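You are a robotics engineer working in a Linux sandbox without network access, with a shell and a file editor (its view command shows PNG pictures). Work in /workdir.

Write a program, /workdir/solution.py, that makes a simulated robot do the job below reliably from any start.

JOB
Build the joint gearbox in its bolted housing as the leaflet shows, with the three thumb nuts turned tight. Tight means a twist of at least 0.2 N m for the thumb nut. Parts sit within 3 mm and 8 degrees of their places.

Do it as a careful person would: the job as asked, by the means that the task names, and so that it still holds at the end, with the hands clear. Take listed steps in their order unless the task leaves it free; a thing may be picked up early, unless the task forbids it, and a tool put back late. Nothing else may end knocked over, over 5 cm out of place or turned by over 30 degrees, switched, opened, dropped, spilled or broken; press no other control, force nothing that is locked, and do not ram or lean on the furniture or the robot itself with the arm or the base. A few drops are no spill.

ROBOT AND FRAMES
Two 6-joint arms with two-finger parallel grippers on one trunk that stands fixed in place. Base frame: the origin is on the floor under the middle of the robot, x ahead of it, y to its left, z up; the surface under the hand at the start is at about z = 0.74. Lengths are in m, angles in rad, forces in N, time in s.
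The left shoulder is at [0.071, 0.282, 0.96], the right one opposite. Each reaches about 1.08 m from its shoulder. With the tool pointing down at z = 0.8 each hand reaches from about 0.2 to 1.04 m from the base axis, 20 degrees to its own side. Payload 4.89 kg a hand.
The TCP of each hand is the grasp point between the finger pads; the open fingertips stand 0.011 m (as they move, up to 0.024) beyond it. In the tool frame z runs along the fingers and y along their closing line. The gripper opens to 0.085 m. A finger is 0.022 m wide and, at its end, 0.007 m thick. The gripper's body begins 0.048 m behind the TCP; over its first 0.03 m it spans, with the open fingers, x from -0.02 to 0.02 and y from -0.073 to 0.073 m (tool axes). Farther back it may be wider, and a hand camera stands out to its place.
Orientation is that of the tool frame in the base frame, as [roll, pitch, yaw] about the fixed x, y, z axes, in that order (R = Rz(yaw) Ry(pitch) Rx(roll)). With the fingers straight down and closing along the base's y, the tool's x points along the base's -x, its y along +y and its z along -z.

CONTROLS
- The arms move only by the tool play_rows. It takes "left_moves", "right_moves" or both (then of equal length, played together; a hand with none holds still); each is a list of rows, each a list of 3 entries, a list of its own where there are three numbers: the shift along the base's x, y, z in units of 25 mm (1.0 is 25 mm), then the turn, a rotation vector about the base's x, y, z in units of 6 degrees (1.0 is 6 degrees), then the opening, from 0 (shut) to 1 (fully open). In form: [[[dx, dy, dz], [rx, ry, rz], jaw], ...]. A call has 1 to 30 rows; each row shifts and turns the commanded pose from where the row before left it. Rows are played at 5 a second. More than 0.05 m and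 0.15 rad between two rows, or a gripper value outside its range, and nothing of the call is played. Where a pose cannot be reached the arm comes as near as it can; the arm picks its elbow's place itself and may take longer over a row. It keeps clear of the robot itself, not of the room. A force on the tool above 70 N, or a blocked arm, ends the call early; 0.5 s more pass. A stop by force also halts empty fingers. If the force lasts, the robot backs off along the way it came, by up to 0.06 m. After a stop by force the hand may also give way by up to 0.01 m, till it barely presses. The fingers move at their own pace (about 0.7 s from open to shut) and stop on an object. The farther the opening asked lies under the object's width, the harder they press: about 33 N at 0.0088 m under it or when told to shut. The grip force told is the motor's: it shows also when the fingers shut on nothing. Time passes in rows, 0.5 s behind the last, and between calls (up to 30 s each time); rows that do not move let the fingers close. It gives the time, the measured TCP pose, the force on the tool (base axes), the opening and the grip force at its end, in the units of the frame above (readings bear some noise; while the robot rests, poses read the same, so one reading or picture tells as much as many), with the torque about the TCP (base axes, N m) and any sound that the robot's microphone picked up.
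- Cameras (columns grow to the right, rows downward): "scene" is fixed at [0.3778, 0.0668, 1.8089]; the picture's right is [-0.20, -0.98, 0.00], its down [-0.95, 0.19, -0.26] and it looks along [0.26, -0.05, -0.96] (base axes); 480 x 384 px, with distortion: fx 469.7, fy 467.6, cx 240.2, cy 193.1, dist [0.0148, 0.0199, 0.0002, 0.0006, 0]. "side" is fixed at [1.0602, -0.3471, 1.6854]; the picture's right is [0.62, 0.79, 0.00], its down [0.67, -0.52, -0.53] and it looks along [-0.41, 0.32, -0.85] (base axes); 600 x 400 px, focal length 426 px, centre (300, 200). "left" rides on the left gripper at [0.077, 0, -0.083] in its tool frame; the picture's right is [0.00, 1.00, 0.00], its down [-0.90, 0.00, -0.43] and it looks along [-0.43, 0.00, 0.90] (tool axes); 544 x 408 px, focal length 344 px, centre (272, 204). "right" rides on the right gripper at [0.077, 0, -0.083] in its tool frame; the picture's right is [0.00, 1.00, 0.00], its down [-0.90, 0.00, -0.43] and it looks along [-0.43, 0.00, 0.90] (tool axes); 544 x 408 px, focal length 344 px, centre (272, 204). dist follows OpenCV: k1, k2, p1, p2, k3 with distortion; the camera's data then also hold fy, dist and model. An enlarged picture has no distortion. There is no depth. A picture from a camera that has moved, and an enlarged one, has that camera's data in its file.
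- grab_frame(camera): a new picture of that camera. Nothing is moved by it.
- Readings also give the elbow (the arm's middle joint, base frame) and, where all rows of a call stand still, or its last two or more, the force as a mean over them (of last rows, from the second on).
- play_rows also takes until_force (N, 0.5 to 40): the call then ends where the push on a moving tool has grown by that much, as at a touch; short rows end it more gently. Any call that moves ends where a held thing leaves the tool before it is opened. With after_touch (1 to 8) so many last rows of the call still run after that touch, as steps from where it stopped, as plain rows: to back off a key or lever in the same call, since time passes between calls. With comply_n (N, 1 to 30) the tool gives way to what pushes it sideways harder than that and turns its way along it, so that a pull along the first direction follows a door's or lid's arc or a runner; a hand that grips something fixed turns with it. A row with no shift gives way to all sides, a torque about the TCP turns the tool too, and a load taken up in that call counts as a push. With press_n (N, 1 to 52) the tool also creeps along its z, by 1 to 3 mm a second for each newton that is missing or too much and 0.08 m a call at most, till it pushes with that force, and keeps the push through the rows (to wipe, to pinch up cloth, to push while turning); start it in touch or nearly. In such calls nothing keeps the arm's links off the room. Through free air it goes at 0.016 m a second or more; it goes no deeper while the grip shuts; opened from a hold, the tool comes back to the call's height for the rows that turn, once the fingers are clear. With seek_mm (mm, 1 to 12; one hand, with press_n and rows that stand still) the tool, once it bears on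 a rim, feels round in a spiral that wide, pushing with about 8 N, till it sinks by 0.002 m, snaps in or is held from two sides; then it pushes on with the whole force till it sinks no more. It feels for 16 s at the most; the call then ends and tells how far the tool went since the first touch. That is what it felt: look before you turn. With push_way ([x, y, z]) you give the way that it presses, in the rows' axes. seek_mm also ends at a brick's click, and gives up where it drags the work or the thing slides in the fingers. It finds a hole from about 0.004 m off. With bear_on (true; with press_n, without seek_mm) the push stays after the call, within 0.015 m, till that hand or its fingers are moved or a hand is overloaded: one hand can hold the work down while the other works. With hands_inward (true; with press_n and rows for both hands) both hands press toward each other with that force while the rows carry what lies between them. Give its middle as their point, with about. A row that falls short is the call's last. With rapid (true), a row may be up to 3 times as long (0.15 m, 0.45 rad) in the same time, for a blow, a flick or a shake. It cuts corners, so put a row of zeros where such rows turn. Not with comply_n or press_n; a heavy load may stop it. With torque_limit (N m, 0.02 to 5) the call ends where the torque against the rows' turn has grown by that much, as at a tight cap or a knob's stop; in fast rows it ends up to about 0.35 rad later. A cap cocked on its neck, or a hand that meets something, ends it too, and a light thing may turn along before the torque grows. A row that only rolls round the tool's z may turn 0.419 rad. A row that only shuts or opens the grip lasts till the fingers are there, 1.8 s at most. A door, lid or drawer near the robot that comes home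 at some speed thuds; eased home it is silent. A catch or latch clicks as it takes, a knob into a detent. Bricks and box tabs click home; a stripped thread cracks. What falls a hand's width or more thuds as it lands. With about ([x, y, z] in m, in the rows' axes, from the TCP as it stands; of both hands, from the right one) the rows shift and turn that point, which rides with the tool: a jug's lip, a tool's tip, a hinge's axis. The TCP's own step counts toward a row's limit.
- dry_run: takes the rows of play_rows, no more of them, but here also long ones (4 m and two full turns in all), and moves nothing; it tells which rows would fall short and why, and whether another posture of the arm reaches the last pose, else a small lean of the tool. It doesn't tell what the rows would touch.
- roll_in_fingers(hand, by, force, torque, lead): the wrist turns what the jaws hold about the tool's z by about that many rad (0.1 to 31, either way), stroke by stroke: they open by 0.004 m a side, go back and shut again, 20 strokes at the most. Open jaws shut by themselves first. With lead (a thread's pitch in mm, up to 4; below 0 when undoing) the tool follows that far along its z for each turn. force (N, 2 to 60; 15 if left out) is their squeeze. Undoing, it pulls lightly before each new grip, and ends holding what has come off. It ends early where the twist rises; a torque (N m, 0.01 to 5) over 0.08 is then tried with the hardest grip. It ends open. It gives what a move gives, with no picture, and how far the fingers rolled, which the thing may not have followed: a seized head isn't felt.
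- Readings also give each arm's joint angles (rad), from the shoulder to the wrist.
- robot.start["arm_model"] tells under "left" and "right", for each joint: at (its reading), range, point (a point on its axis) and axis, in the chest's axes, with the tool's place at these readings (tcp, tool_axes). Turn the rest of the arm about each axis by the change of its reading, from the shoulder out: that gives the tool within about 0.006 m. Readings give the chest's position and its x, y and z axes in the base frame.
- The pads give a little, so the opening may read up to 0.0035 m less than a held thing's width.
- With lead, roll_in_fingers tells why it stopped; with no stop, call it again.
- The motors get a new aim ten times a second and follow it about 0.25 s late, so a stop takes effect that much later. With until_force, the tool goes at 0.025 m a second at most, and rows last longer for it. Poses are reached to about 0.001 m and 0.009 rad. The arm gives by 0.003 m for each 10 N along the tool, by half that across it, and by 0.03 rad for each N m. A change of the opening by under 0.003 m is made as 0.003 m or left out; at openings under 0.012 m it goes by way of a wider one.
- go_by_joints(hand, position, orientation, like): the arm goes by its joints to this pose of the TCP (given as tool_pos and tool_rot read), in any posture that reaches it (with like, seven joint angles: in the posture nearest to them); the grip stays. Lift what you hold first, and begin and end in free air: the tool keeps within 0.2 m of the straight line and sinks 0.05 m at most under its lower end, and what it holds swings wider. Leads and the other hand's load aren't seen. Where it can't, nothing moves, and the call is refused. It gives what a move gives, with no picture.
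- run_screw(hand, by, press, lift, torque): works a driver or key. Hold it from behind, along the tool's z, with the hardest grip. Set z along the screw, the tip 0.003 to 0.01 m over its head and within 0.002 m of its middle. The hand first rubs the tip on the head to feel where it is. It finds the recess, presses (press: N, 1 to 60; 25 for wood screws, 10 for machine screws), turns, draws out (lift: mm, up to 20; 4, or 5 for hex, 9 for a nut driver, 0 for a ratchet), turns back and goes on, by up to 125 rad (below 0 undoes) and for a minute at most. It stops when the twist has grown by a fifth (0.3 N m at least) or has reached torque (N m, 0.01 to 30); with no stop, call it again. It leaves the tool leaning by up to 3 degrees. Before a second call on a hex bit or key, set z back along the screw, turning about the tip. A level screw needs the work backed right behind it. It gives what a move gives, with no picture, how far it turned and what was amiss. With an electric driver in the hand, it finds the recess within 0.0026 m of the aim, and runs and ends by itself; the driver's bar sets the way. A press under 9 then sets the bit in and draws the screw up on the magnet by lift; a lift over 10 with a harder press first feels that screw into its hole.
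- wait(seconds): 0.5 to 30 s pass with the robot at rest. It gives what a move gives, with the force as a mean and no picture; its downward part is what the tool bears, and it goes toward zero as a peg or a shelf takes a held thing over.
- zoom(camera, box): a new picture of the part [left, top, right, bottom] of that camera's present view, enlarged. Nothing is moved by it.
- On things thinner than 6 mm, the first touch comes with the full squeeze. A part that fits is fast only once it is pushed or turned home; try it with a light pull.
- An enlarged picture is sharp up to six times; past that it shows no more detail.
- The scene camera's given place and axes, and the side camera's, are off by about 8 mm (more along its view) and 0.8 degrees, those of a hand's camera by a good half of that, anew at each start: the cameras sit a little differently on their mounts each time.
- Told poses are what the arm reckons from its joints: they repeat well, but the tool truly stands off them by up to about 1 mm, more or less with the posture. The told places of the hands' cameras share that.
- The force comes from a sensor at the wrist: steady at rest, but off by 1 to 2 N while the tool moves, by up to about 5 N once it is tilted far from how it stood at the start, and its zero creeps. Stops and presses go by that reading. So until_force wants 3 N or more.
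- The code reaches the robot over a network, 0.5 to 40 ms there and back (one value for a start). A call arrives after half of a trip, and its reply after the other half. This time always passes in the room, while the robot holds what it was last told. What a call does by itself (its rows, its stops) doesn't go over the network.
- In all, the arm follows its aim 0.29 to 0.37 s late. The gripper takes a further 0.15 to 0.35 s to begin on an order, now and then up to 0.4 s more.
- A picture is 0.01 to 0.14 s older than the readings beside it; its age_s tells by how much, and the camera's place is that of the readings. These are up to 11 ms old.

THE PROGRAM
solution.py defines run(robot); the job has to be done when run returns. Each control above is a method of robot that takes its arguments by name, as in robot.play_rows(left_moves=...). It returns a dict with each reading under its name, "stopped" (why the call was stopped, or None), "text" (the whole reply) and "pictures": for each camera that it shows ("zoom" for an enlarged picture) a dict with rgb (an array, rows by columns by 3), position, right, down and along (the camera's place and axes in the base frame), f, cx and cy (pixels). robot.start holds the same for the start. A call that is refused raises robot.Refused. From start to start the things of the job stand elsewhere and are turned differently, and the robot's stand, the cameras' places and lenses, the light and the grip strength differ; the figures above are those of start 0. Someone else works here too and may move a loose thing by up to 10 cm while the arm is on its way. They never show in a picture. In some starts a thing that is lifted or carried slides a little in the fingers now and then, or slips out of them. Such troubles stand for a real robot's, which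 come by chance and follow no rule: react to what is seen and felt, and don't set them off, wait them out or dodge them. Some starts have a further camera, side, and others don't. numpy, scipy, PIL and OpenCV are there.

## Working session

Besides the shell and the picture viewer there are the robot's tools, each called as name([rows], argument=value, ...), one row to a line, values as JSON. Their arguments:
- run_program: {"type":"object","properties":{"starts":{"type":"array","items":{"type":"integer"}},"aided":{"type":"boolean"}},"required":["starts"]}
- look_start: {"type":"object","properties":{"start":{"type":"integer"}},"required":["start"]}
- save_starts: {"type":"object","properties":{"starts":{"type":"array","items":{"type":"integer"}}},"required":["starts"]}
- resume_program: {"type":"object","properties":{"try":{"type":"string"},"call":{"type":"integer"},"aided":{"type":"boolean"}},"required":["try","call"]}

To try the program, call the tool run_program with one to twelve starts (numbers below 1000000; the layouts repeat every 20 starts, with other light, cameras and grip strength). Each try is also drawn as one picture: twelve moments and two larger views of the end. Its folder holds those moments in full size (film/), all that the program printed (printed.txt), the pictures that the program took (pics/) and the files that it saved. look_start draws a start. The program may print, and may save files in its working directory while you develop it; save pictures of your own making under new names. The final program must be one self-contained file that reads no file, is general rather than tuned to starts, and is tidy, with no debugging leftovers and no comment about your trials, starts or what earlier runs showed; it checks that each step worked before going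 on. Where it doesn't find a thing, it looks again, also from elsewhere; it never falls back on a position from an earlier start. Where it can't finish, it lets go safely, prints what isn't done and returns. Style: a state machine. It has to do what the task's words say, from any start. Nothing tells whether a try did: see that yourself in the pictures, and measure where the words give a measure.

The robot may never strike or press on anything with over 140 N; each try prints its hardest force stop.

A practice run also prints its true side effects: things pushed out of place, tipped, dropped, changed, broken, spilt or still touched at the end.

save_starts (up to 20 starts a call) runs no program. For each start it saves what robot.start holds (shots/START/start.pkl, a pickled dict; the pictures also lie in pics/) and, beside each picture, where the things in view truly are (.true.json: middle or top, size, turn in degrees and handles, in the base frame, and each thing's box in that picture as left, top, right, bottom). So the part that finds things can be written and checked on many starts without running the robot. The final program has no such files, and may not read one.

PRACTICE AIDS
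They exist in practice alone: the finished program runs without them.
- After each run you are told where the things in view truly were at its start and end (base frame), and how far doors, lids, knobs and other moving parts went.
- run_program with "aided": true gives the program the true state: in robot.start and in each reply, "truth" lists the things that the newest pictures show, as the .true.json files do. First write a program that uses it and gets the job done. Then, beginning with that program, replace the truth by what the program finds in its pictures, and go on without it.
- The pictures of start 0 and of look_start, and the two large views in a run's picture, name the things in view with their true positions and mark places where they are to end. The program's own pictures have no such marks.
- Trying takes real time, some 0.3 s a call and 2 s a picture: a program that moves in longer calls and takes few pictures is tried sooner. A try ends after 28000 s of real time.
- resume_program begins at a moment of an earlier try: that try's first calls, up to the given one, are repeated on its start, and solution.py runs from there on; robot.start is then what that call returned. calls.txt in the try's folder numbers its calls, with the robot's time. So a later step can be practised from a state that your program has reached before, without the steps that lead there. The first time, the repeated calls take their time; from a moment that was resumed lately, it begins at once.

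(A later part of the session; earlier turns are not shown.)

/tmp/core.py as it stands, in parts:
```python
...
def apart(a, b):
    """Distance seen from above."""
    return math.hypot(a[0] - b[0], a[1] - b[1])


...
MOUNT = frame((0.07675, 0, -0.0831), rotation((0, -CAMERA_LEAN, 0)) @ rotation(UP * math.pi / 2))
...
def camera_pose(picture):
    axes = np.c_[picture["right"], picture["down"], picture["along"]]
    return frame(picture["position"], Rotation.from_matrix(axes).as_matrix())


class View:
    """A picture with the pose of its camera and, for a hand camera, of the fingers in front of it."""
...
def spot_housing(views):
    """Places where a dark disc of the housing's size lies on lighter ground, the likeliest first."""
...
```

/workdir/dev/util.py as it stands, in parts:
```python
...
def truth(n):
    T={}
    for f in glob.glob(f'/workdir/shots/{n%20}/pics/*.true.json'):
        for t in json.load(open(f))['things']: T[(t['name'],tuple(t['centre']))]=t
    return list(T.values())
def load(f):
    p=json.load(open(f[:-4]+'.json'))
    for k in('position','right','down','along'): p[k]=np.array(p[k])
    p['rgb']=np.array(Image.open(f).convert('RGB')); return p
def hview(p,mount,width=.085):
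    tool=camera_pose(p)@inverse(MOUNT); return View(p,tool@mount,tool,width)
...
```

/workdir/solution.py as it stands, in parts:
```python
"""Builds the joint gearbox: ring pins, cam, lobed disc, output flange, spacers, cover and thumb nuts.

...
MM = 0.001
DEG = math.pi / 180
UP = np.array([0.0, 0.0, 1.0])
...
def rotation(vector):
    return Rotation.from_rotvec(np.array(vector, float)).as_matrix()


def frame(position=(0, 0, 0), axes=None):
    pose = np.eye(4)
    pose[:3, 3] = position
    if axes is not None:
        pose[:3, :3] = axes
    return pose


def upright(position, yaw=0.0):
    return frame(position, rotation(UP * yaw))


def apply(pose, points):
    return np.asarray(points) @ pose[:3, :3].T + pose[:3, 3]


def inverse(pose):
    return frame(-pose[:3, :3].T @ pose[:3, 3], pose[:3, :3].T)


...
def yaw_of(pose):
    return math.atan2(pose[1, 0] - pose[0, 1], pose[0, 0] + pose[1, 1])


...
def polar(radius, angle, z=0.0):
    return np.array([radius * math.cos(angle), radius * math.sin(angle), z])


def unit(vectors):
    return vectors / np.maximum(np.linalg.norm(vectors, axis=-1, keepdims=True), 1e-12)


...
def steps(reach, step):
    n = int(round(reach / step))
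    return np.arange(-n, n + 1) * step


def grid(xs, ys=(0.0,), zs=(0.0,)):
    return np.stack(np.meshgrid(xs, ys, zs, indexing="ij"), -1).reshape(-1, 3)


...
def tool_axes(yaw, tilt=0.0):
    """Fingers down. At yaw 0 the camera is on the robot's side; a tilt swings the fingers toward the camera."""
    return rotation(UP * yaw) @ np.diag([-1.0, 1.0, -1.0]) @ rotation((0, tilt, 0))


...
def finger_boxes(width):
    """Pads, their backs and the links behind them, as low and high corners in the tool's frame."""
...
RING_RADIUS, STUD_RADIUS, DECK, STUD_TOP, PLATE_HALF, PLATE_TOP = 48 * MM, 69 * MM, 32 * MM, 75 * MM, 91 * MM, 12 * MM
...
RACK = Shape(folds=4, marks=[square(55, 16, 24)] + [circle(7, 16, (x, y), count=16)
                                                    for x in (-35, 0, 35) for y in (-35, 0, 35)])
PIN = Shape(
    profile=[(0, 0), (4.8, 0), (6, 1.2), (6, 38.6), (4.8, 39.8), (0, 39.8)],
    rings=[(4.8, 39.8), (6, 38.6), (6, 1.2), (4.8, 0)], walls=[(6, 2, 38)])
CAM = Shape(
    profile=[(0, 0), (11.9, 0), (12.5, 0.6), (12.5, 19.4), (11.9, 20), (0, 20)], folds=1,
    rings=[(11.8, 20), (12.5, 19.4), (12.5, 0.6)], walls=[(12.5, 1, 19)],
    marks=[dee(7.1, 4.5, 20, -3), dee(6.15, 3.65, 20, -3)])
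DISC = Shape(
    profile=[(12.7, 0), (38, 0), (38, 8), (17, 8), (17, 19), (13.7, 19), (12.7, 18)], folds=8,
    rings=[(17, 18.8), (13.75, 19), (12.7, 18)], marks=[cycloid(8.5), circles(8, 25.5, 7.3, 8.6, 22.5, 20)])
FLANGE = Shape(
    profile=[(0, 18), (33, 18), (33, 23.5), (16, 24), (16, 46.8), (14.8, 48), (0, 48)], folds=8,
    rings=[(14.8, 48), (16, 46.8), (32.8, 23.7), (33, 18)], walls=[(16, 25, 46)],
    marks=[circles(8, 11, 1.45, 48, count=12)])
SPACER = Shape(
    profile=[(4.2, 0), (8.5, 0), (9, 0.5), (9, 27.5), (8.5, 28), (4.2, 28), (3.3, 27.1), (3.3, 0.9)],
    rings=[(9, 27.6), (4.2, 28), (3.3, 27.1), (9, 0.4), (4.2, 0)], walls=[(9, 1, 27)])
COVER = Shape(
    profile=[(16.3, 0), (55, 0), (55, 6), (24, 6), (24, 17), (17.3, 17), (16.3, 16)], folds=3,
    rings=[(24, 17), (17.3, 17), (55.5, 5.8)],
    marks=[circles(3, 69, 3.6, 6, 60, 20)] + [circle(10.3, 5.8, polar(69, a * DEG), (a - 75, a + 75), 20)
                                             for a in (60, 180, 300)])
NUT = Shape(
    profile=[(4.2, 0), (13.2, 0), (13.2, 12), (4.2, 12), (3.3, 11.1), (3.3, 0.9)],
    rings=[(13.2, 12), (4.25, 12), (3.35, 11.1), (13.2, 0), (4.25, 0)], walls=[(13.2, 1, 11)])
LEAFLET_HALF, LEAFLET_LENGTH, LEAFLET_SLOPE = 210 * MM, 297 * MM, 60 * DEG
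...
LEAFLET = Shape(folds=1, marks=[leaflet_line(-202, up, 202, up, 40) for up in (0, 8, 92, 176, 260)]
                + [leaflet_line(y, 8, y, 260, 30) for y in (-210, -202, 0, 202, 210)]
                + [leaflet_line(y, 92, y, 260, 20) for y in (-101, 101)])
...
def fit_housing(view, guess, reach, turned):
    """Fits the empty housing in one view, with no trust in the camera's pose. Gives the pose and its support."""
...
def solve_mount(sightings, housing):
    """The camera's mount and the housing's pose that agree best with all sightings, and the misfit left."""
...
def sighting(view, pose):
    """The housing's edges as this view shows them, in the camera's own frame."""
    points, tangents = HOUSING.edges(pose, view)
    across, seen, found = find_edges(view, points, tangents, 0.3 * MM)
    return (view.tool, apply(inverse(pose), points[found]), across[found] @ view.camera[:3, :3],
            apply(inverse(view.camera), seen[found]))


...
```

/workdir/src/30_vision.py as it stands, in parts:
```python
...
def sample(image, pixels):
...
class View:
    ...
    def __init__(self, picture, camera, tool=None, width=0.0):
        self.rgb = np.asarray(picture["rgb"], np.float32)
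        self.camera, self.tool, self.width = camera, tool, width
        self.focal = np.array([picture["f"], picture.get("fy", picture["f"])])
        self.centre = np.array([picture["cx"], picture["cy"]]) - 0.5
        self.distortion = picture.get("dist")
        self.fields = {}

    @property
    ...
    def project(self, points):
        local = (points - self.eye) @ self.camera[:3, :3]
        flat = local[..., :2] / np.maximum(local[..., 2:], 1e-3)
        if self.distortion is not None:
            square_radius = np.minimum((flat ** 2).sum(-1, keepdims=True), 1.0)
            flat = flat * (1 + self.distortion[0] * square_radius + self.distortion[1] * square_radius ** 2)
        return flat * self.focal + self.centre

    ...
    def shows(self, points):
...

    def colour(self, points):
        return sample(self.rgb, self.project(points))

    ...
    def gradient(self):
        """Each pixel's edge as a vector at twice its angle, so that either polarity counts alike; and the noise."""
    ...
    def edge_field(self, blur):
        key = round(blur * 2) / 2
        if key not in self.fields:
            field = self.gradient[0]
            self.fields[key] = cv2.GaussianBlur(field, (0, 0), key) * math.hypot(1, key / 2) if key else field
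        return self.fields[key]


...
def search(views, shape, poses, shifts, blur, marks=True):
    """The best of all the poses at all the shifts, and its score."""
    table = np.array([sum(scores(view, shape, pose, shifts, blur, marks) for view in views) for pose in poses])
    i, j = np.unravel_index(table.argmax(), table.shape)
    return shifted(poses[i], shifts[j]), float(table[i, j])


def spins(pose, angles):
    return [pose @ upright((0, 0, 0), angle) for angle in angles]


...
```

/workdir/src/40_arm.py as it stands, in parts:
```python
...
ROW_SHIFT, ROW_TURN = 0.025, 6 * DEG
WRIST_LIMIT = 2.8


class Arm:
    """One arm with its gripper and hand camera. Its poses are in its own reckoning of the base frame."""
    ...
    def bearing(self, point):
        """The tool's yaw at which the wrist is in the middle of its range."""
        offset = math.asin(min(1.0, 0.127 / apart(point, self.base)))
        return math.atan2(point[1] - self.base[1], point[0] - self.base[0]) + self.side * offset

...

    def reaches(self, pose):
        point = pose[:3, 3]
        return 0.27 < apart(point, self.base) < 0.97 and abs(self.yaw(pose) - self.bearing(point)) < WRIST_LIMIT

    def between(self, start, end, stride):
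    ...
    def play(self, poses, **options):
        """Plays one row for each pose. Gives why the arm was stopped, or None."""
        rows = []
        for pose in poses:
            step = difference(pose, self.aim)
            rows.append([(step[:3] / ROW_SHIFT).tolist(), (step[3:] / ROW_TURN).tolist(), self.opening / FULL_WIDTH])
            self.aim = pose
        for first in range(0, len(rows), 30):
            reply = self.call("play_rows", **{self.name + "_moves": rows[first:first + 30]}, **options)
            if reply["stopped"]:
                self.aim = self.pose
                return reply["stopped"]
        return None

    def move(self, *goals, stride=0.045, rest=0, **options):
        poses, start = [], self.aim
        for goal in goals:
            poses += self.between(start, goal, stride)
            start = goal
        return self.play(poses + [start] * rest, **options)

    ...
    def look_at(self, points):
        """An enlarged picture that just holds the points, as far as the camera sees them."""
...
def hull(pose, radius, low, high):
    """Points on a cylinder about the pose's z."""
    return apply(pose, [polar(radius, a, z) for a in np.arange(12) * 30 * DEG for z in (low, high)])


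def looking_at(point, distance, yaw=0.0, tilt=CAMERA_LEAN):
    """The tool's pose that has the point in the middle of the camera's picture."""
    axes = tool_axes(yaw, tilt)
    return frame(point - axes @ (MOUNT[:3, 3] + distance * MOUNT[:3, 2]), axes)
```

run_program(starts=[12])

```text
start 12: the program ran to its end; ended at 30 s after 12 calls; force stops 0; side effects: none; picture: runs/008_start12/film.png
truly, at the start (base frame, m): ring pin middle [0.705, 0.16, 0.76], turned 1.0 degrees; ring pin middle [0.605, 0.233, 0.76], turned 102.0 degrees; ring pin middle [0.541, 0.102, 0.76], turned -134.0 degrees; ring pin middle [0.831, 0.134, 0.76], turned 125.0 degrees; ring pin middle [0.618, 0.3, 0.76], turned 105.0 degrees; ring pin middle [0.799, 0.145, 0.76], turned 85.0 degrees; ring pin middle [0.598, 0.121, 0.76], turned 0.0 degrees; ring pin middle [0.83, 0.244, 0.76], turned -114.0 degrees; ring pin middle [0.532, 0.231, 0.76], turned -55.0 degrees; cam middle [0.838, -0.056, 0.75], turned -107.0 degrees; lobed disc middle [0.535, 0.365, 0.749], turned -171.0 degrees; output flange middle [0.566, -0.006, 0.764], turned 46.0 degrees; gearbox cover middle [0.729, -0.106, 0.749], turned -9.0 degrees; spacer middle [0.662, -0.313, 0.754], turned 141.0 degrees; spacer middle [0.48, -0.142, 0.754], turned -3.0 degrees; spacer middle [0.609, -0.172, 0.754], turned -160.0 degrees
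truly, at the end (base frame, m): ring pin middle [0.705, 0.16, 0.76], turned 1.0 degrees; ring pin middle [0.605, 0.233, 0.76], turned 102.0 degrees; ring pin middle [0.541, 0.102, 0.76], turned -134.0 degrees; ring pin middle [0.831, 0.134, 0.76], turned 125.0 degrees; ring pin middle [0.618, 0.3, 0.76], turned 105.0 degrees; ring pin middle [0.799, 0.145, 0.76], turned 85.0 degrees; ring pin middle [0.598, 0.121, 0.76], turned 0.0 degrees; ring pin middle [0.83, 0.244, 0.76], turned -114.0 degrees; ring pin middle [0.532, 0.231, 0.76], turned -55.0 degrees; cam middle [0.838, -0.056, 0.75], turned -107.0 degrees; lobed disc middle [0.535, 0.365, 0.749], turned -171.0 degrees; output flange middle [0.566, -0.006, 0.764], turned 46.0 degrees; gearbox cover middle [0.729, -0.106, 0.749], turned -9.0 degrees; spacer middle [0.662, -0.313, 0.754], turned 141.0 degrees; spacer middle [0.48, -0.142, 0.754], turned -3.0 degrees; spacer middle [0.609, -0.172, 0.754], turned -160.0 degrees
: 0.1
right_joint angles: [0.419, 1.297, 0.0, 0.066, 0.997, 1.484, 0.209]
right_elbow: [0.4308, -0.2471, 1.075]
right hand out of reach, approached as far as the arm can: row 9 (row 9: joint 3 at its end (1 is at the shoulder); short by 0.004 m and 0.07 rad)
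right joints allow a turn about the tool's z of: [2.793, -3.142]
chest position: [0.0002, -0.0001, 0.9599]
chest axes: [[1.0, 0.0, -0.0001], [0.0, 1.0, 0.0], [0.0001, 0.0, 1.0]]
5 None [-0.    -0.    -0.    -0.003 -0.     0.003]
6 None [-0.001 -0.    -0.001 -0.002 -0.006  0.001]
7 None [-0.008 -0.004 -0.001  0.008 -0.073  0.2  ]
time: 24.7
left_tool_pos: [0.6006, 0.4999, 1.1]
left_tool_rot: [3.142, 0.0, -3.141]
left_force: [0.5, -0.1, 0.3]
left_torque: [0.0, 0.07, 0.0]
left_width: 0.085
left_gripper_force: 0.1
left_joint angles: [-0.394, 0.094, 0.0, 1.581, 1.676, 1.571, -0.394]
left_elbow: [0.0991, 0.4289, 1.383]
right_tool_pos: [0.727, 0.0459, 0.8931]
right_tool_rot: [3.141, -0.377, -2.941]
right_force: [-0.7, 0.2, 1.0]
right_torque: [-0.04, -0.13, 0.02]
right_width: 0.085
right_gripper_force: 0.1
right_joint angles: [0.421, 1.285, 0.0, 0.096, 1.012, 1.491, 0.204]
right_elbow: [0.4291, -0.2468, 1.08]
right hand out of reach, approached as far as the arm can: row 9 (row 9: joint 3 at its end (1 is at the shoulder); short by 0.004 m and 0.07 rad)
right joints allow a turn about the tool's z of: [2.793, -3.142]
chest position: [0.0002, -0.0001, 0.9599]
chest axes: [[1.0, 0.0, -0.0001], [0.0, 1.0, 0.0], [0.0001, 0.0, 1.0]]
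8 None [ 0.     0.    -0.    -0.004  0.003 -0.003]
9 None [-0.007 -0.003 -0.001  0.007 -0.073  0.192]
time: 29.9
left_tool_pos: [0.6006, 0.5, 1.1]
left_tool_rot: [3.142, 0.0, -3.141]
left_force: [0.4, -0.5, 0.0]
left_torque: [0.07, 0.04, 0.0]
left_width: 0.085
left_gripper_force: 0.0
left_joint angles: [-0.394, 0.094, 0.0, 1.581, 1.676, 1.571, -0.394]
left_elbow: [0.0991, 0.4289, 1.383]
right_tool_pos: [0.7275, 0.047, 0.8934]
right_tool_rot: [3.142, -0.377, -2.95]
right_force: [-0.8, 0.4, 1.0]
right_torque: [-0.02, -0.15, 0.06]
right_width: 0.085
right_gripper_force: 0.1
right_joint angles: [0.421, 1.309, 0.0, 0.044, 0.984, 1.487, 0.213]
right_elbow: [0.432, -0.246, 1.0699]
right hand out of reach, approached as far as the arm can: row 9 (row 9: joint 3 at its end (1 is at the shoulder); short by 0.004 m and 0.07 rad)
right joints allow a turn about the tool's z of: [2.793, -3.142]
chest position: [0.0002, -0.0001, 0.9599]
chest axes: [[1.0, 0.0, 0.0], [0.0, 1.0, 0.0], [0.0, 0.0, 1.0]]
```

```bash
cd /workdir && python3 - <<'E'
import sys; sys.path.insert(0,'/workdir/dev')
from util import *
np.set_printoptions(precision=4)
S=pickle.load(open('shots/0/start.pkl','rb'))
for k,v in S['arm_model']['left'].items(): print(k,np.array(v))
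print(np.array(S['arm_model']['right']['point']))
for n in range(20):
    S=pickle.load(open(f'shots/{n}/start.pkl','rb'))
    T=truth(n)
    d=[min(apart(t['centre'],(0.071,0.282)),apart(t['centre'],(0.071,-0.282))) for t in T]
    print(n,S['chest position'],np.array(S['arm_model']['left']['point'][0]),round(min(d),3),round(max(d),3),T[int(np.argmax(d))]['name'])
E
```

```text
at [-0.0801  0.3393  0.      1.4874  1.8275  1.5715 -0.0815]
range [[-2.9671  2.9671]
 [-1.6581  1.9548]
 [ 0.      0.    ]
 [ 0.0349  2.8623]
 [-1.1519  4.7648]
 [-2.9671  2.9671]
 [-3.0543  3.0543]]
point [[0.06   0.42   0.    ]
 [0.0711 0.2824 0.    ]
 [0.0711 0.2824 0.    ]
 [0.2016 0.4243 0.4008]
 [0.5796 0.4547 0.3016]
 [0.5898 0.3281 0.3016]
 [0.6895 0.3362 0.2017]]
axis [[ 0.      0.     -1.    ]
 [-0.0801  0.9968  0.    ]
 [ 0.      0.      0.    ]
 [-0.0801  0.9968  0.    ]
 [ 0.0801 -0.9968  0.    ]
 [ 0.9968  0.0801  0.0009]
 [-0.0008 -0.0008  1.    ]]
slides [False False False False False False False]
tcp [0.6896 0.3363 0.0596]
tool_axes [[-1.      0.0014 -0.0008]
 [ 0.0014  1.      0.0008]
 [ 0.0008  0.0008 -1.    ]]
[[ 0.06   -0.42    0.    ]
 [ 0.056  -0.2821  0.    ]
 [ 0.056  -0.2821  0.    ]
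 [ 0.151  -0.4103  0.4151]
 [ 0.5408 -0.3989  0.375 ]
 [ 0.5371 -0.2719  0.375 ]
 [ 0.637  -0.269   0.2749]]
0 [-0.0, -0.0001, 0.9601] [0.06 0.42 0.  ] 0.38 0.734 ring pin
1 [-0.0002, -0.0001, 0.9598] [0.06 0.42 0.  ] 0.31 0.64 ring pin
2 [0.0, 0.0002, 0.9601] [0.06 0.42 0.  ] 0.429 0.815 ring pin
3 [-0.0, -0.0, 0.96] [0.06 0.42 0.  ] 0.248 0.603 ring pin
4 [-0.0, 0.0, 0.9599] [0.06 0.42 0.  ] 0.394 0.68 spacer
5 [0.0001, -0.0001, 0.96] [0.06 0.42 0.  ] 0.463 0.84 ring pin
6 [-0.0002, 0.0001, 0.9599] [0.06 0.42 0.  ] 0.422 0.738 ring pin
7 [-0.0001, -0.0001, 0.9599] [0.06 0.42 0.  ] 0.49 0.795 ring pin
8 [0.0, -0.0001, 0.96] [0.06 0.42 0.  ] 0.233 0.563 ring pin
9 [-0.0, 0.0001, 0.96] [0.06 0.42 0.  ] 0.376 0.736 ring pin
10 [0.0001, 0.0, 0.96] [0.06 0.42 0.  ] 0.451 0.758 ring pin
11 [-0.0001, 0.0001, 0.96] [0.06 0.42 0.  ] 0.259 0.66 ring pin
12 [0.0001, -0.0001, 0.9599] [0.06 0.42 0.  ] 0.432 0.8 cam
13 [0.0001, 0.0001, 0.9601] [0.06 0.42 0.  ] 0.394 0.856 spacer
14 [0.0, -0.0001, 0.9599] [0.06 0.42 0.  ] 0.448 0.749 spacer
15 [-0.0001, 0.0001, 0.9601] [0.06 0.42 0.  ] 0.369 0.756 spacer
16 [0.0, -0.0001, 0.9599] [0.06 0.42 0.  ] 0.304 0.658 cam
17 [0.0001, 0.0001, 0.9599] [0.06 0.42 0.  ] 0.38 0.79 spacer
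18 [0.0001, -0.0, 0.9601] [0.06 0.42 0.  ] 0.41 0.662 ring pin
19 [0.0001, 0.0, 0.9601] [0.06 0.42 0.  ] 0.236 0.559 ring pin
```

```bash
cd /workdir && ls data; python3 - <<'E'
import sys; sys.path.insert(0,'/workdir/dev')
from util import *
np.set_printoptions(precision=3)
for n in range(20):
    S=pickle.load(open(f'shots/{n}/start.pkl','rb'))
    V=[hview(p,MOUNT) if k in('left','right') else View(p,camera_pose(p)) for k,p in S['pictures'].items()]
    H=spot_housing(V)[0]
    T=truth(n); B=[(0.06,0.42),(0.06,-0.42)]
    d=np.array([[apart(t['centre'],b) for b in B] for t in T])
    m=d.min(1); i=m.argmax()
    print(n,H[:2],'H dist',np.array([apart(H,b) for b in B]),'parts min',round(m.min(),3),'max',d[i],T[i]['name'],'n>.9 L/R',(d>0.9).sum(0),len(T))
E
```

```text
cal0.pkl
corr0.pkl
fing0.pkl
0 [0.655 0.01 ] H dist [0.723 0.734] parts min 0.398 max [0.804 0.819] ring pin n>.9 L/R [2 3] 16
1 [ 0.555 -0.065] H dist [0.693 0.609] parts min 0.347 max [0.736 0.718] ring pin n>.9 L/R [3 0] 16
2 [0.675 0.06 ] H dist [0.713 0.78 ] parts min 0.477 max [0.874 0.928] ring pin n>.9 L/R [1 7] 16
3 [0.5 0. ] H dist [0.608 0.608] parts min 0.297 max [0.724 0.68 ] ring pin n>.9 L/R [1 1] 16
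4 [0.665 0.105] H dist [0.682 0.801] parts min 0.414 max [0.702 0.922] ring pin n>.9 L/R [1 4] 16
5 [ 0.685 -0.01 ] H dist [0.759 0.747] parts min 0.474 max [0.903 0.92 ] ring pin n>.9 L/R [4 6] 16
6 [0.64  0.005] H dist [0.713 0.719] parts min 0.416 max [0.893 0.793] ring pin n>.9 L/R [3 4] 16
7 [ 0.69 -0.07] H dist [0.798 0.721] parts min 0.461 max [0.835 0.998] ring pin n>.9 L/R [4 5] 16
8 [0.495 0.15 ] H dist [0.512 0.717] parts min 0.254 max [0.598 0.651] ring pin n>.9 L/R [0 4] 16
9 [0.6   0.085] H dist [0.635 0.739] parts min 0.417 max [0.79  0.898] ring pin n>.9 L/R [0 4] 16
10 [0.685 0.005] H dist [0.75  0.756] parts min 0.478 max [0.799 0.973] ring pin n>.9 L/R [3 2] 16
11 [0.545 0.005] H dist [0.638 0.645] parts min 0.328 max [0.758 0.735] ring pin n>.9 L/R [2 2] 16
12 [0.7  0.06] H dist [0.734 0.8  ] parts min 0.478 max [0.912 0.859] cam n>.9 L/R [2 5] 16
13 [0.66  0.155] H dist [0.656 0.831] parts min 0.382 max [1.033 0.898] spacer n>.9 L/R [1 8] 16
14 [0.65 0.1 ] H dist [0.671 0.786] parts min 0.473 max [0.855 0.814] spacer n>.9 L/R [0 5] 16
15 [0.635 0.145] H dist [0.637 0.806] parts min 0.414 max [0.83  0.815] ring pin n>.9 L/R [0 5] 16
16 [0.545 0.145] H dist [0.558 0.745] parts min 0.318 max [0.926 0.671] gearbox cover n>.9 L/R [1 6] 16
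17 [0.65 0.05] H dist [0.696 0.754] parts min 0.436 max [0.988 0.832] spacer n>.9 L/R [1 3] 16
18 [ 0.65 -0.04] H dist [0.748 0.702] parts min 0.447 max [0.882 0.71 ] ring pin n>.9 L/R [2 0] 16
19 [0.49 0.06] H dist [0.561 0.644] parts min 0.292 max [0.619 0.787] ring pin n>.9 L/R [1 2] 16
```

```bash
cd /workdir && python3 - <<'E'
import re
p='src/40_arm.py'; s=open(p).read()
s=s.replace('''WRIST_LIMIT = 2.8
''','''WRIST_LIMIT = 2.8
STRETCH, SIDE_OFFSET, WRIST_LINK, HAND_LENGTH = 0.812, 0.1333, 0.1, 0.242
''')
s=s.replace("0.127 / apart(point, self.base)","SIDE_OFFSET / apart(point, self.base)")
s=s.replace('''    def reaches(self, pose):
        point = pose[:3, 3]
        return 0.27 < apart(point, self.base) < 0.97 and abs(self.yaw(pose) - self.bearing(point)) < WRIST_LIMIT
''','''    def stretch(self, pose):
        """How far the upper arm and the forearm have to reach for the pose."""
        wrist = pose[:3, 3] - HAND_LENGTH * pose[:3, 2]
        across = polar(1, self.bearing(wrist) + math.pi / 2)
        end = wrist - WRIST_LINK * unit(np.cross(pose[:3, 2], across)) + self.side * SIDE_OFFSET * across
        return float(np.linalg.norm(end - self.base))

    def reaches(self, pose):
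        twist = self.yaw(pose) - self.bearing(pose[:3, 3])
        return apart(pose[:3, 3], self.base) > 0.24 and 0.15 < self.stretch(pose) < STRETCH and abs(twist) < WRIST_LIMIT

    def looking_at(self, point, distance, yaw=0.0, tilt=0.0):
        """The tool's pose that has the point in the middle of the picture, leaning outward where the reach asks it."""
        outward = polar(1, self.bearing(point) - math.pi / 2)
        for lean in np.arange(0, 1, 0.05):
            axes = rotation(outward * lean) @ tool_axes(yaw, tilt)
            pose = frame(point - axes @ (MOUNT[:3, 3] + distance * MOUNT[:3, 2]), axes)
            if self.stretch(pose) < STRETCH - 0.01:
                break
        return pose
''')
s=s.replace('''            if reply["stopped"]:
                self.aim = self.pose
                return reply["stopped"]
        return None
''','''            if reply["stopped"] or "out of reach" in reply["text"]:
                self.aim = self.pose
                return reply["stopped"] or "out of reach"
        return None
''')
s=s[:s.index('def looking_at(point, distance')].rstrip()+'\n\n\n'
open(p,'w').write(s)
E
cat > src/60_parts.py <<'E'
# ---------------------------------------------------------------- the parts, in the leaflet's order

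class Kind:
    """A kind of part.

    seats: (radius, degrees from the arrow, height of the foot) in the housing; entry: how far above its seat it first
    meets anything; grip: (width, height of the fingertips); bulk: (radius, height) cylinders that hold it;
    face: (colour, height, inner radius, outer radius) of what shows from above. All in mm.
    """

    def __init__(self, name, shape, seats, entry, grip, bulk, face):
        self.name, self.shape = name, shape
        self.seats = [frame(polar(radius * MM, angle * DEG, z * MM)) for radius, angle, z in seats]
        self.entry = entry * MM
        self.width, self.tips = np.array(grip) * MM
        self.bulk = np.array(bulk) * MM
        self.radius, self.height = self.bulk.max(0)
        self.colour, self.face = face[0], np.array(face[1:]) * MM


STUDS = (60, 180, 300)
RING_PIN = Kind("ring pin", PIN, [(48, 40 * k, 17) for k in range(9)], 15, (12, 24), [(6, 40)], ("steel", 40, 0, 4))
THUMB_NUT = Kind("thumb nut", NUT, [(69, a, 66) for a in STUDS], 9, (26.4, 2.5), [(13.5, 12)], ("red", 11, 5, 12))
KINDS = [
    RING_PIN,
    Kind("cam", CAM, [(3, 0, 32)], 32, (25, 7), [(12.5, 20)], ("gold", 17, 7, 11)),
    Kind("lobed disc", DISC, [(3, 0, 32)], 32, (34, 10.5), [(45, 9), (17, 19)], ("orange", 8, 32, 39)),
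    Kind("output flange", FLANGE, [(0, 0, 34)], 24, (32, 32), [(33, 24), (16, 48)], ("steel", 24, 0, 30)),
    Kind("spacer", SPACER, [(69, a, 32) for a in STUDS], 43, (18, 14), [(9, 28)], ("black", 24, 0, 7.5)),
    Kind("gearbox cover", COVER, [(0, 0, 60)], 22, (48, 7.5), [(56, 6), (24, 17)], ("blue", 6, 26, 53)),
    THUMB_NUT,
]


class Thing:
    """One part and where it was last seen."""

    def __init__(self, kind, pose):
        self.kind, self.pose = kind, pose

    @property
    def place(self):
        return self.pose[:3, 3]

    def posts(self):
        """Upright cylinders that hold it, as rows of x, y, radius and the top's z."""
        posts = [(*self.place[:2], radius, self.place[2] + height) for radius, height in self.kind.bulk]
        if self.kind.shape is COVER:
            posts += [(*apply(self.pose, polar(radius * MM, a * DEG))[:2], 12 * MM, self.place[2] + 6 * MM)
                      for a in STUDS for radius in (58, 68)]
        return posts


# ---------------------------------------------------------------- keeping clear

def hand_balls(width):
    """Rows of place and radius that cover the hand, in the tool's frame."""
    balls = []
    for (low, high), step in zip(finger_boxes(width), np.repeat([4, 4, 8, 10], 2) * MM):
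        counts = np.ceil((high - low) / (step, step, 25 * MM)).astype(int) + 1
        balls += [(*point, 0) for point in grid(*map(np.linspace, low, high, counts))]
    body = [(0, y, z, 21) for y in (-50, -25, 0, 25, 50) for z in (-65, -85)]
    body += [(0, 0, z, 43) for z in range(-110, -241, -26)] + [(0, 0, -250, 62)]
    body += [(-38, y, z, 18) for y in (-8, 8) for z in (-98, -114)] + [(85, 0, -100, 24), (58, 0, -112, 14)]
    return np.vstack([balls, np.array(body) * MM])


class Room:
    """What stands on the table, as far as the hands must keep clear of it."""

    def __init__(self, housing):
        self.housing, self.rack, self.leaflet = housing, None, None
        self.table = housing[2, 3]
        self.loose, self.built = [], []

    def housing_posts(self):
        rows = [(0, 0, 81 * MM, DECK), (0, 0, 6 * MM, 64 * MM)]
        rows += [(STUD_RADIUS, a, 3 * MM, STUD_TOP) for a in STUDS]
        rows += [(109 * MM, a, 7 * MM, 19 * MM) for a in range(45, 360, 90)]
        return [(*apply(self.housing, polar(pitch, a * DEG))[:2], radius, self.table + top)
                for pitch, a, radius, top in rows] + [post for thing in self.built for post in thing.posts()]

    def slabs(self):
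        """The square things, as pose, half width and height."""
        slabs = (self.housing, PLATE_HALF, PLATE_TOP), (self.rack, 55 * MM, 16 * MM)
        return [slab for slab in slabs if slab[0] is not None]

    def clearance(self, tool, balls, without=None):
        """The least gap between the balls and anything that stands on the table."""
        def gap(aside, above):
            outside = np.hypot(np.maximum(aside, 0), np.maximum(above, 0))
            return outside + np.minimum(np.maximum(aside, above), 0)

        points = apply(tool, balls[:, :3])
        posts = np.array(self.housing_posts() + [post for thing in self.loose if thing is not without
                                                 for post in thing.posts()])
        posts = posts[np.linalg.norm(posts[:, :2] - tool[:2, 3], axis=1) < 0.15 + posts[:, 2]]
        gaps = gap(np.linalg.norm(points[:, None, :2] - posts[:, :2], axis=2) - posts[:, 2],
                   points[:, 2:] - posts[:, 3]).min(1, initial=1.0)
        for pose, half, top in self.slabs():
            x, y, z = apply(inverse(pose), points).T
            gaps = np.minimum(gaps, gap(gap(np.abs(x) - half, np.abs(y) - half), z - top))
        if self.leaflet is not None:
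            x, y, z = apply(inverse(self.leaflet), points).T
            sine, cosine = math.sin(LEAFLET_SLOPE), math.cos(LEAFLET_SLOPE)
            face = gap(z * cosine - x * sine, z - LEAFLET_LENGTH * sine)
            gaps = np.minimum(gaps, gap(np.abs(y) - LEAFLET_HALF, face) - 3 * MM)
        return float((gaps - balls[:, 3]).min())


E
cat > src/70_chart.py <<'E'
# ---------------------------------------------------------------- finding things on the table

def colour_maps(view, table):
    """For each of the parts' colours, where the picture has it; judged against the table at the given points."""
    light = np.log(cv2.GaussianBlur(view.rgb, (0, 0), 0.8) + 6)
    tints = np.dstack([light[..., 0] - light[..., 1], light[..., 2] - light[..., 1], light[..., 1]])
    ground = sample(tints, view.project(table[view.shows(table)]))
    warmth = ground[:, 0] - ground[:, 1]
    ground = ground[(warmth >= np.percentile(warmth, 40)) & (warmth <= np.percentile(warmth, 85))]
    red, blue, bright = np.moveaxis(tints - np.median(ground, 0), 2, 0)
    grey = np.clip((blue - red - 0.12) / 0.08, 0, 1) * (blue - red < 0.55)
    maps = {"red": (red > 0.6) & (blue > -0.22), "orange": (red > 0.36) & (blue < -0.28),
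            "gold": (red < 0.33) & (red > -0.05) & (blue < -0.33), "blue": (red < -0.33) & (blue > 0.42),
            "black": (np.abs(red + 0.05) < 0.25) & (np.abs(blue - 0.12) < 0.25) & (bright < -0.55),
            "steel": grey * (bright > -0.7), "cream": np.clip(bright / 0.1, 0, 1) * (np.abs(blue - red - 0.13) < 0.06),
            "table": (np.abs(blue - red) < 0.1) & (np.abs(bright) < 0.4)}
    return {name: np.asarray(mask, np.float32) for name, mask in maps.items()}


def ring_mean(image, inner, outer):
    reach = steps(math.ceil(outer), 1)
    distance = np.hypot(*np.meshgrid(reach, reach))
    kernel = ((distance >= inner) & (distance <= outer)).astype(np.float32)
    return cv2.filter2D(image, -1, kernel / kernel.sum(), borderType=cv2.BORDER_CONSTANT)


class Chart:
    """What a set of views shows of the table, seen from above. What is known gets blanked out of the views."""
    STEP = 1.5 * MM

    def __init__(self, views, room, middle, half):
        self.views, self.room = views, room
        xs, ys = steps(half[0], self.STEP), steps(half[1], self.STEP)
        self.cells = np.r_[middle[:2], room.table] + grid(xs, ys).reshape(len(xs), len(ys), 3)
        table = room.housing[:3, 3] + grid(np.arange(-0.22, 0.4, 0.01), steps(0.6, 0.01))
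        self.maps = [colour_maps(view, table) for view in views]
        self.open = [view.beside_fingers.copy() for view in views]
        self.on_table = np.ones(self.cells.shape[:2], bool)

    def blank(self, points):
        for view, mask in zip(self.views, self.open):
            view.paint_out(mask, points)

    def blank_posts(self, posts):
        for x, y, radius, top in posts:
            self.blank(hull(frame((x, y, 0)), radius + 2 * MM, self.room.table, top))

    def blank_slab(self, pose, half, top):
        self.blank(apply(pose, grid((-half, half), (-half, half), (0, top))))

    def blank_leaflet(self):
        depth, height = LEAFLET_LENGTH * math.cos(LEAFLET_SLOPE), LEAFLET_LENGTH * math.sin(LEAFLET_SLOPE)
        sides = -LEAFLET_HALF - 4 * MM, LEAFLET_HALF + 4 * MM
        corners = np.r_[grid((-5 * MM, depth), sides), grid([depth], sides, [height])]
        self.blank(apply(self.room.leaflet, corners))

    def layers(self, colour, height):
        """For each view, where the cells at this height have the colour, and where they show at all."""
        for view, maps, mask in zip(self.views, self.maps, self.open):
            layer = sample(np.dstack([maps[colour] * mask, mask]), view.project(self.cells + UP * height))
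            yield np.ascontiguousarray(layer[..., 0]), np.ascontiguousarray(layer[..., 1])

    def outline_table(self):
        coloured, shown = np.sum(list(self.layers("table", 0.0)), axis=0)
        top = cv2.morphologyEx((coloured > 0.6 * shown + 0.1).astype(np.uint8), cv2.MORPH_OPEN, np.ones((15, 15)))
        if top.any():
            top = cv2.fillConvexPoly(top, cv2.convexHull(cv2.findNonZero(top)), 1)
            self.on_table = cv2.erode(top, np.ones((7, 7))) > 0

    def likeness(self, colour, height, inner, outer, margin):
        """How much each cell is the middle of a ring of the colour, with none of it beyond the margin."""
        total, weight = np.zeros((2, *self.cells.shape[:2]), np.float32)
        for coloured, shown in self.layers(colour, height):
            seen = ring_mean(shown, inner / self.STEP, outer / self.STEP)
            score = ring_mean(coloured, inner / self.STEP, outer / self.STEP) / np.maximum(seen, 0.3)
            score -= 0.8 * ring_mean(coloured, margin / self.STEP, margin / self.STEP + 2)
            total += score * seen ** 4
            weight += seen ** 4
        return total / np.maximum(weight, 0.5) * self.on_table

    def peaks(self, score, least, spacing):
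        score = cv2.GaussianBlur(score, (0, 0), 0.7)
        found = []
        while score.max() > least and len(found) < 14:
            best = np.unravel_index(score.argmax(), score.shape)
            found.append((self.cells[best], float(score[best])))
            score[np.linalg.norm(self.cells - self.cells[best], axis=2) < spacing] = 0
        return found

    def spots(self, kind):
        """Where parts of this kind seem to stand, with how sure that is; the surest first."""
        margin = kind.radius + 3 * MM
        return self.peaks(self.likeness(kind.colour, *kind.face, margin), 0.3, 1.8 * kind.radius)

    def rack(self):
        found = self.peaks(self.likeness("cream", 16 * MM, 0, 52 * MM, 80 * MM), 0.15, 0.1)[:3]
        fits = [search(self.views, RACK, spins(upright(place), np.arange(0, 90, 3) * DEG),
                       grid(steps(0.02, 2.5 * MM), steps(0.02, 2.5 * MM)), 1.8 * MM) for place, _ in found]
        pose, score = max(fits, key=lambda fit: fit[1], default=(None, 0.0))
        return pose if score > 0.5 else None

    def things(self, wanted):
        """The parts on the table, given how many there should be of each kind; the larger are blanked out first."""
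        room, things = self.room, []
        self.blank_posts(room.housing_posts())
        self.blank_slab(*room.slabs()[0])
        if room.leaflet is not None:
            self.blank_leaflet()
        self.outline_table()
        for kind in sorted(wanted, key=lambda kind: -kind.radius):
            if kind.colour == "black" and room.rack is not None:
                unblanked = [mask.copy() for mask in self.open]
                self.blank_slab(*room.slabs()[1])
                spots, self.open = self.spots(kind), unblanked
            else:
                spots = self.spots(kind)
            for place, sureness in spots[:wanted[kind]]:
                thing = Thing(kind, upright(place))
                if kind.shape is COVER:
                    thing.pose, _ = search(self.views, COVER, spins(thing.pose, np.arange(0, 120, 3) * DEG),
                                           grid(steps(4 * MM, 2 * MM), steps(4 * MM, 2 * MM)), 1.5 * MM)
                thing.sureness = sureness
                things.append(thing)
                self.blank_posts(thing.posts())
            self.rest = getattr(self, "rest", []) + [(kind.name, spots[wanted[kind]:])]
        return things


def fit_leaflet(views, housing):
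    """The leaflet stands behind the housing. Gives its pose and score."""
    guess = upright(housing[:3, 3] + (0.2, 0, 4 * MM))
    pose, _ = search(views, LEAFLET, spins(guess, steps(18, 2) * DEG),
                     grid(steps(0.07, 5 * MM), steps(0.15, 5 * MM)), 3 * MM)
    return search(views, LEAFLET, spins(pose, steps(2, 0.5) * DEG),
                  grid(steps(6 * MM, 1.5 * MM), steps(8 * MM, 2 * MM)), 1.2 * MM)


E
python3 - <<'E'
p='/workdir/src/30_vision.py'; s=open(p).read()
s=s.replace('''    def colour(self, points):''','''    def paint_out(self, mask, points):
        """Clears the mask where the picture shows the body that the points span."""
        outline = cv2.convexHull(np.clip(self.project(points), -5000, 5000).round().astype(np.int32))
        cv2.fillConvexPoly(mask, outline, 0)

    @cached_property
    def beside_fingers(self):
        mask = np.ones(self.rgb.shape[:2], np.float32)
        for low, high in finger_boxes(self.width) if self.tool is not None else ():
            self.paint_out(mask, apply(self.tool, grid(*zip(low - 2 * MM, high + 2 * MM))))
        return mask

    def colour(self, points):''')
s=s.replace('''            field = self.gradient[0]
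''','''            field = self.gradient[0] if self.holding else self.gradient[0] * self.beside_fingers[..., None]
''')
s=s.replace('''        self.fields = {}
''','''        self.holding = False
        self.fields = {}
''')
open(p,'w').write(s)
E
cat > dev/collect.py <<'E'
import pickle, time
CAL=[(0,0,.32,0,.2),(0,0,.23,0,0),(0,0,.23,-1.3,0),(0,0,.23,0,.4),(0,0,.23,1.3,0),(0,0,.25,0,-.3),(0,.07,.25,0,0),(0,-.07,.25,0,0),(-.06,0,.27,0,0)]
def run(robot):
    np.set_printoptions(precision=2,suppress=True,linewidth=150)
    readings=dict(robot.start); arms=[Arm(robot,n,readings) for n in('left','right')]
    views=[a.view(robot.start['pictures'][a.name]) for a in arms]+[View(p,camera_pose(p)) for n,p in robot.start['pictures'].items() if n not in('left','right')]
    H=spot_housing(views)[0]; out={'H':H}
    park=lambda a:frame((0.5,a.side*0.52,1.05),tool_axes(0))
    def go(a,p,**k):
        s=a.move(p,**k)
        if s: print('STOP',a.name,s,a.stretch(p),p[:3,3])
    go(arms[1],park(arms[1]))
    for a in arms:
        housing=upright(H); S=[]; out[a.name]={'survey':[],'leaflet':[]}
        a.opening=0.0
        for i,(dx,dy,d,yaw,tilt) in enumerate(CAL):
            go(a,a.looking_at(housing[:3,3]+(dx,dy,DECK),d,yaw,tilt),rest=2)
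            v=a.look_at(hull(housing,0.12 if i==0 else 0.088,DECK,DECK))
            pose,s=fit_housing(v,housing,0.05 if i==0 else 0.016,i==0)
            if s>0.3:
                S.append(sighting(v,pose)); a.mount,housing,e=solve_mount(S,pose if i==0 else housing)
        out[a.name].update(mount=a.mount,housing=housing,S=S)
        print(a.name,len(S),(inverse(MOUNT)@a.mount)[:3,3]*1000,housing[:3,3]*1000,round(yaw_of(housing)/DEG,2),round(e*1000,3))
        H=housing[:3,3]
        go(a,a.looking_at(H+(.25,a.side*.08,.1),.43,0,-.15),rest=2)
        p=robot.grab_frame(camera=a.name)['pictures'][a.name]; a.view(p); out[a.name]['leaflet'].append(p)
        for dx,dy in ((.0,.0),(-.08,.15),(.14,.15),(.14,.39),(-.08,.39)):
            go(a,a.looking_at(H+(dx,dy*a.side,0),.39,0,.35),rest=2)
            p=robot.grab_frame(camera=a.name)['pictures'][a.name]; a.view(p); out[a.name]['survey'].append(p)
        go(a,park(a))
    pickle.dump(out,open('survey.pkl','wb'))
E
cat src/* dev/collect.py > solution.py; python3 -c "import solution"
```

```text
(no output)
```

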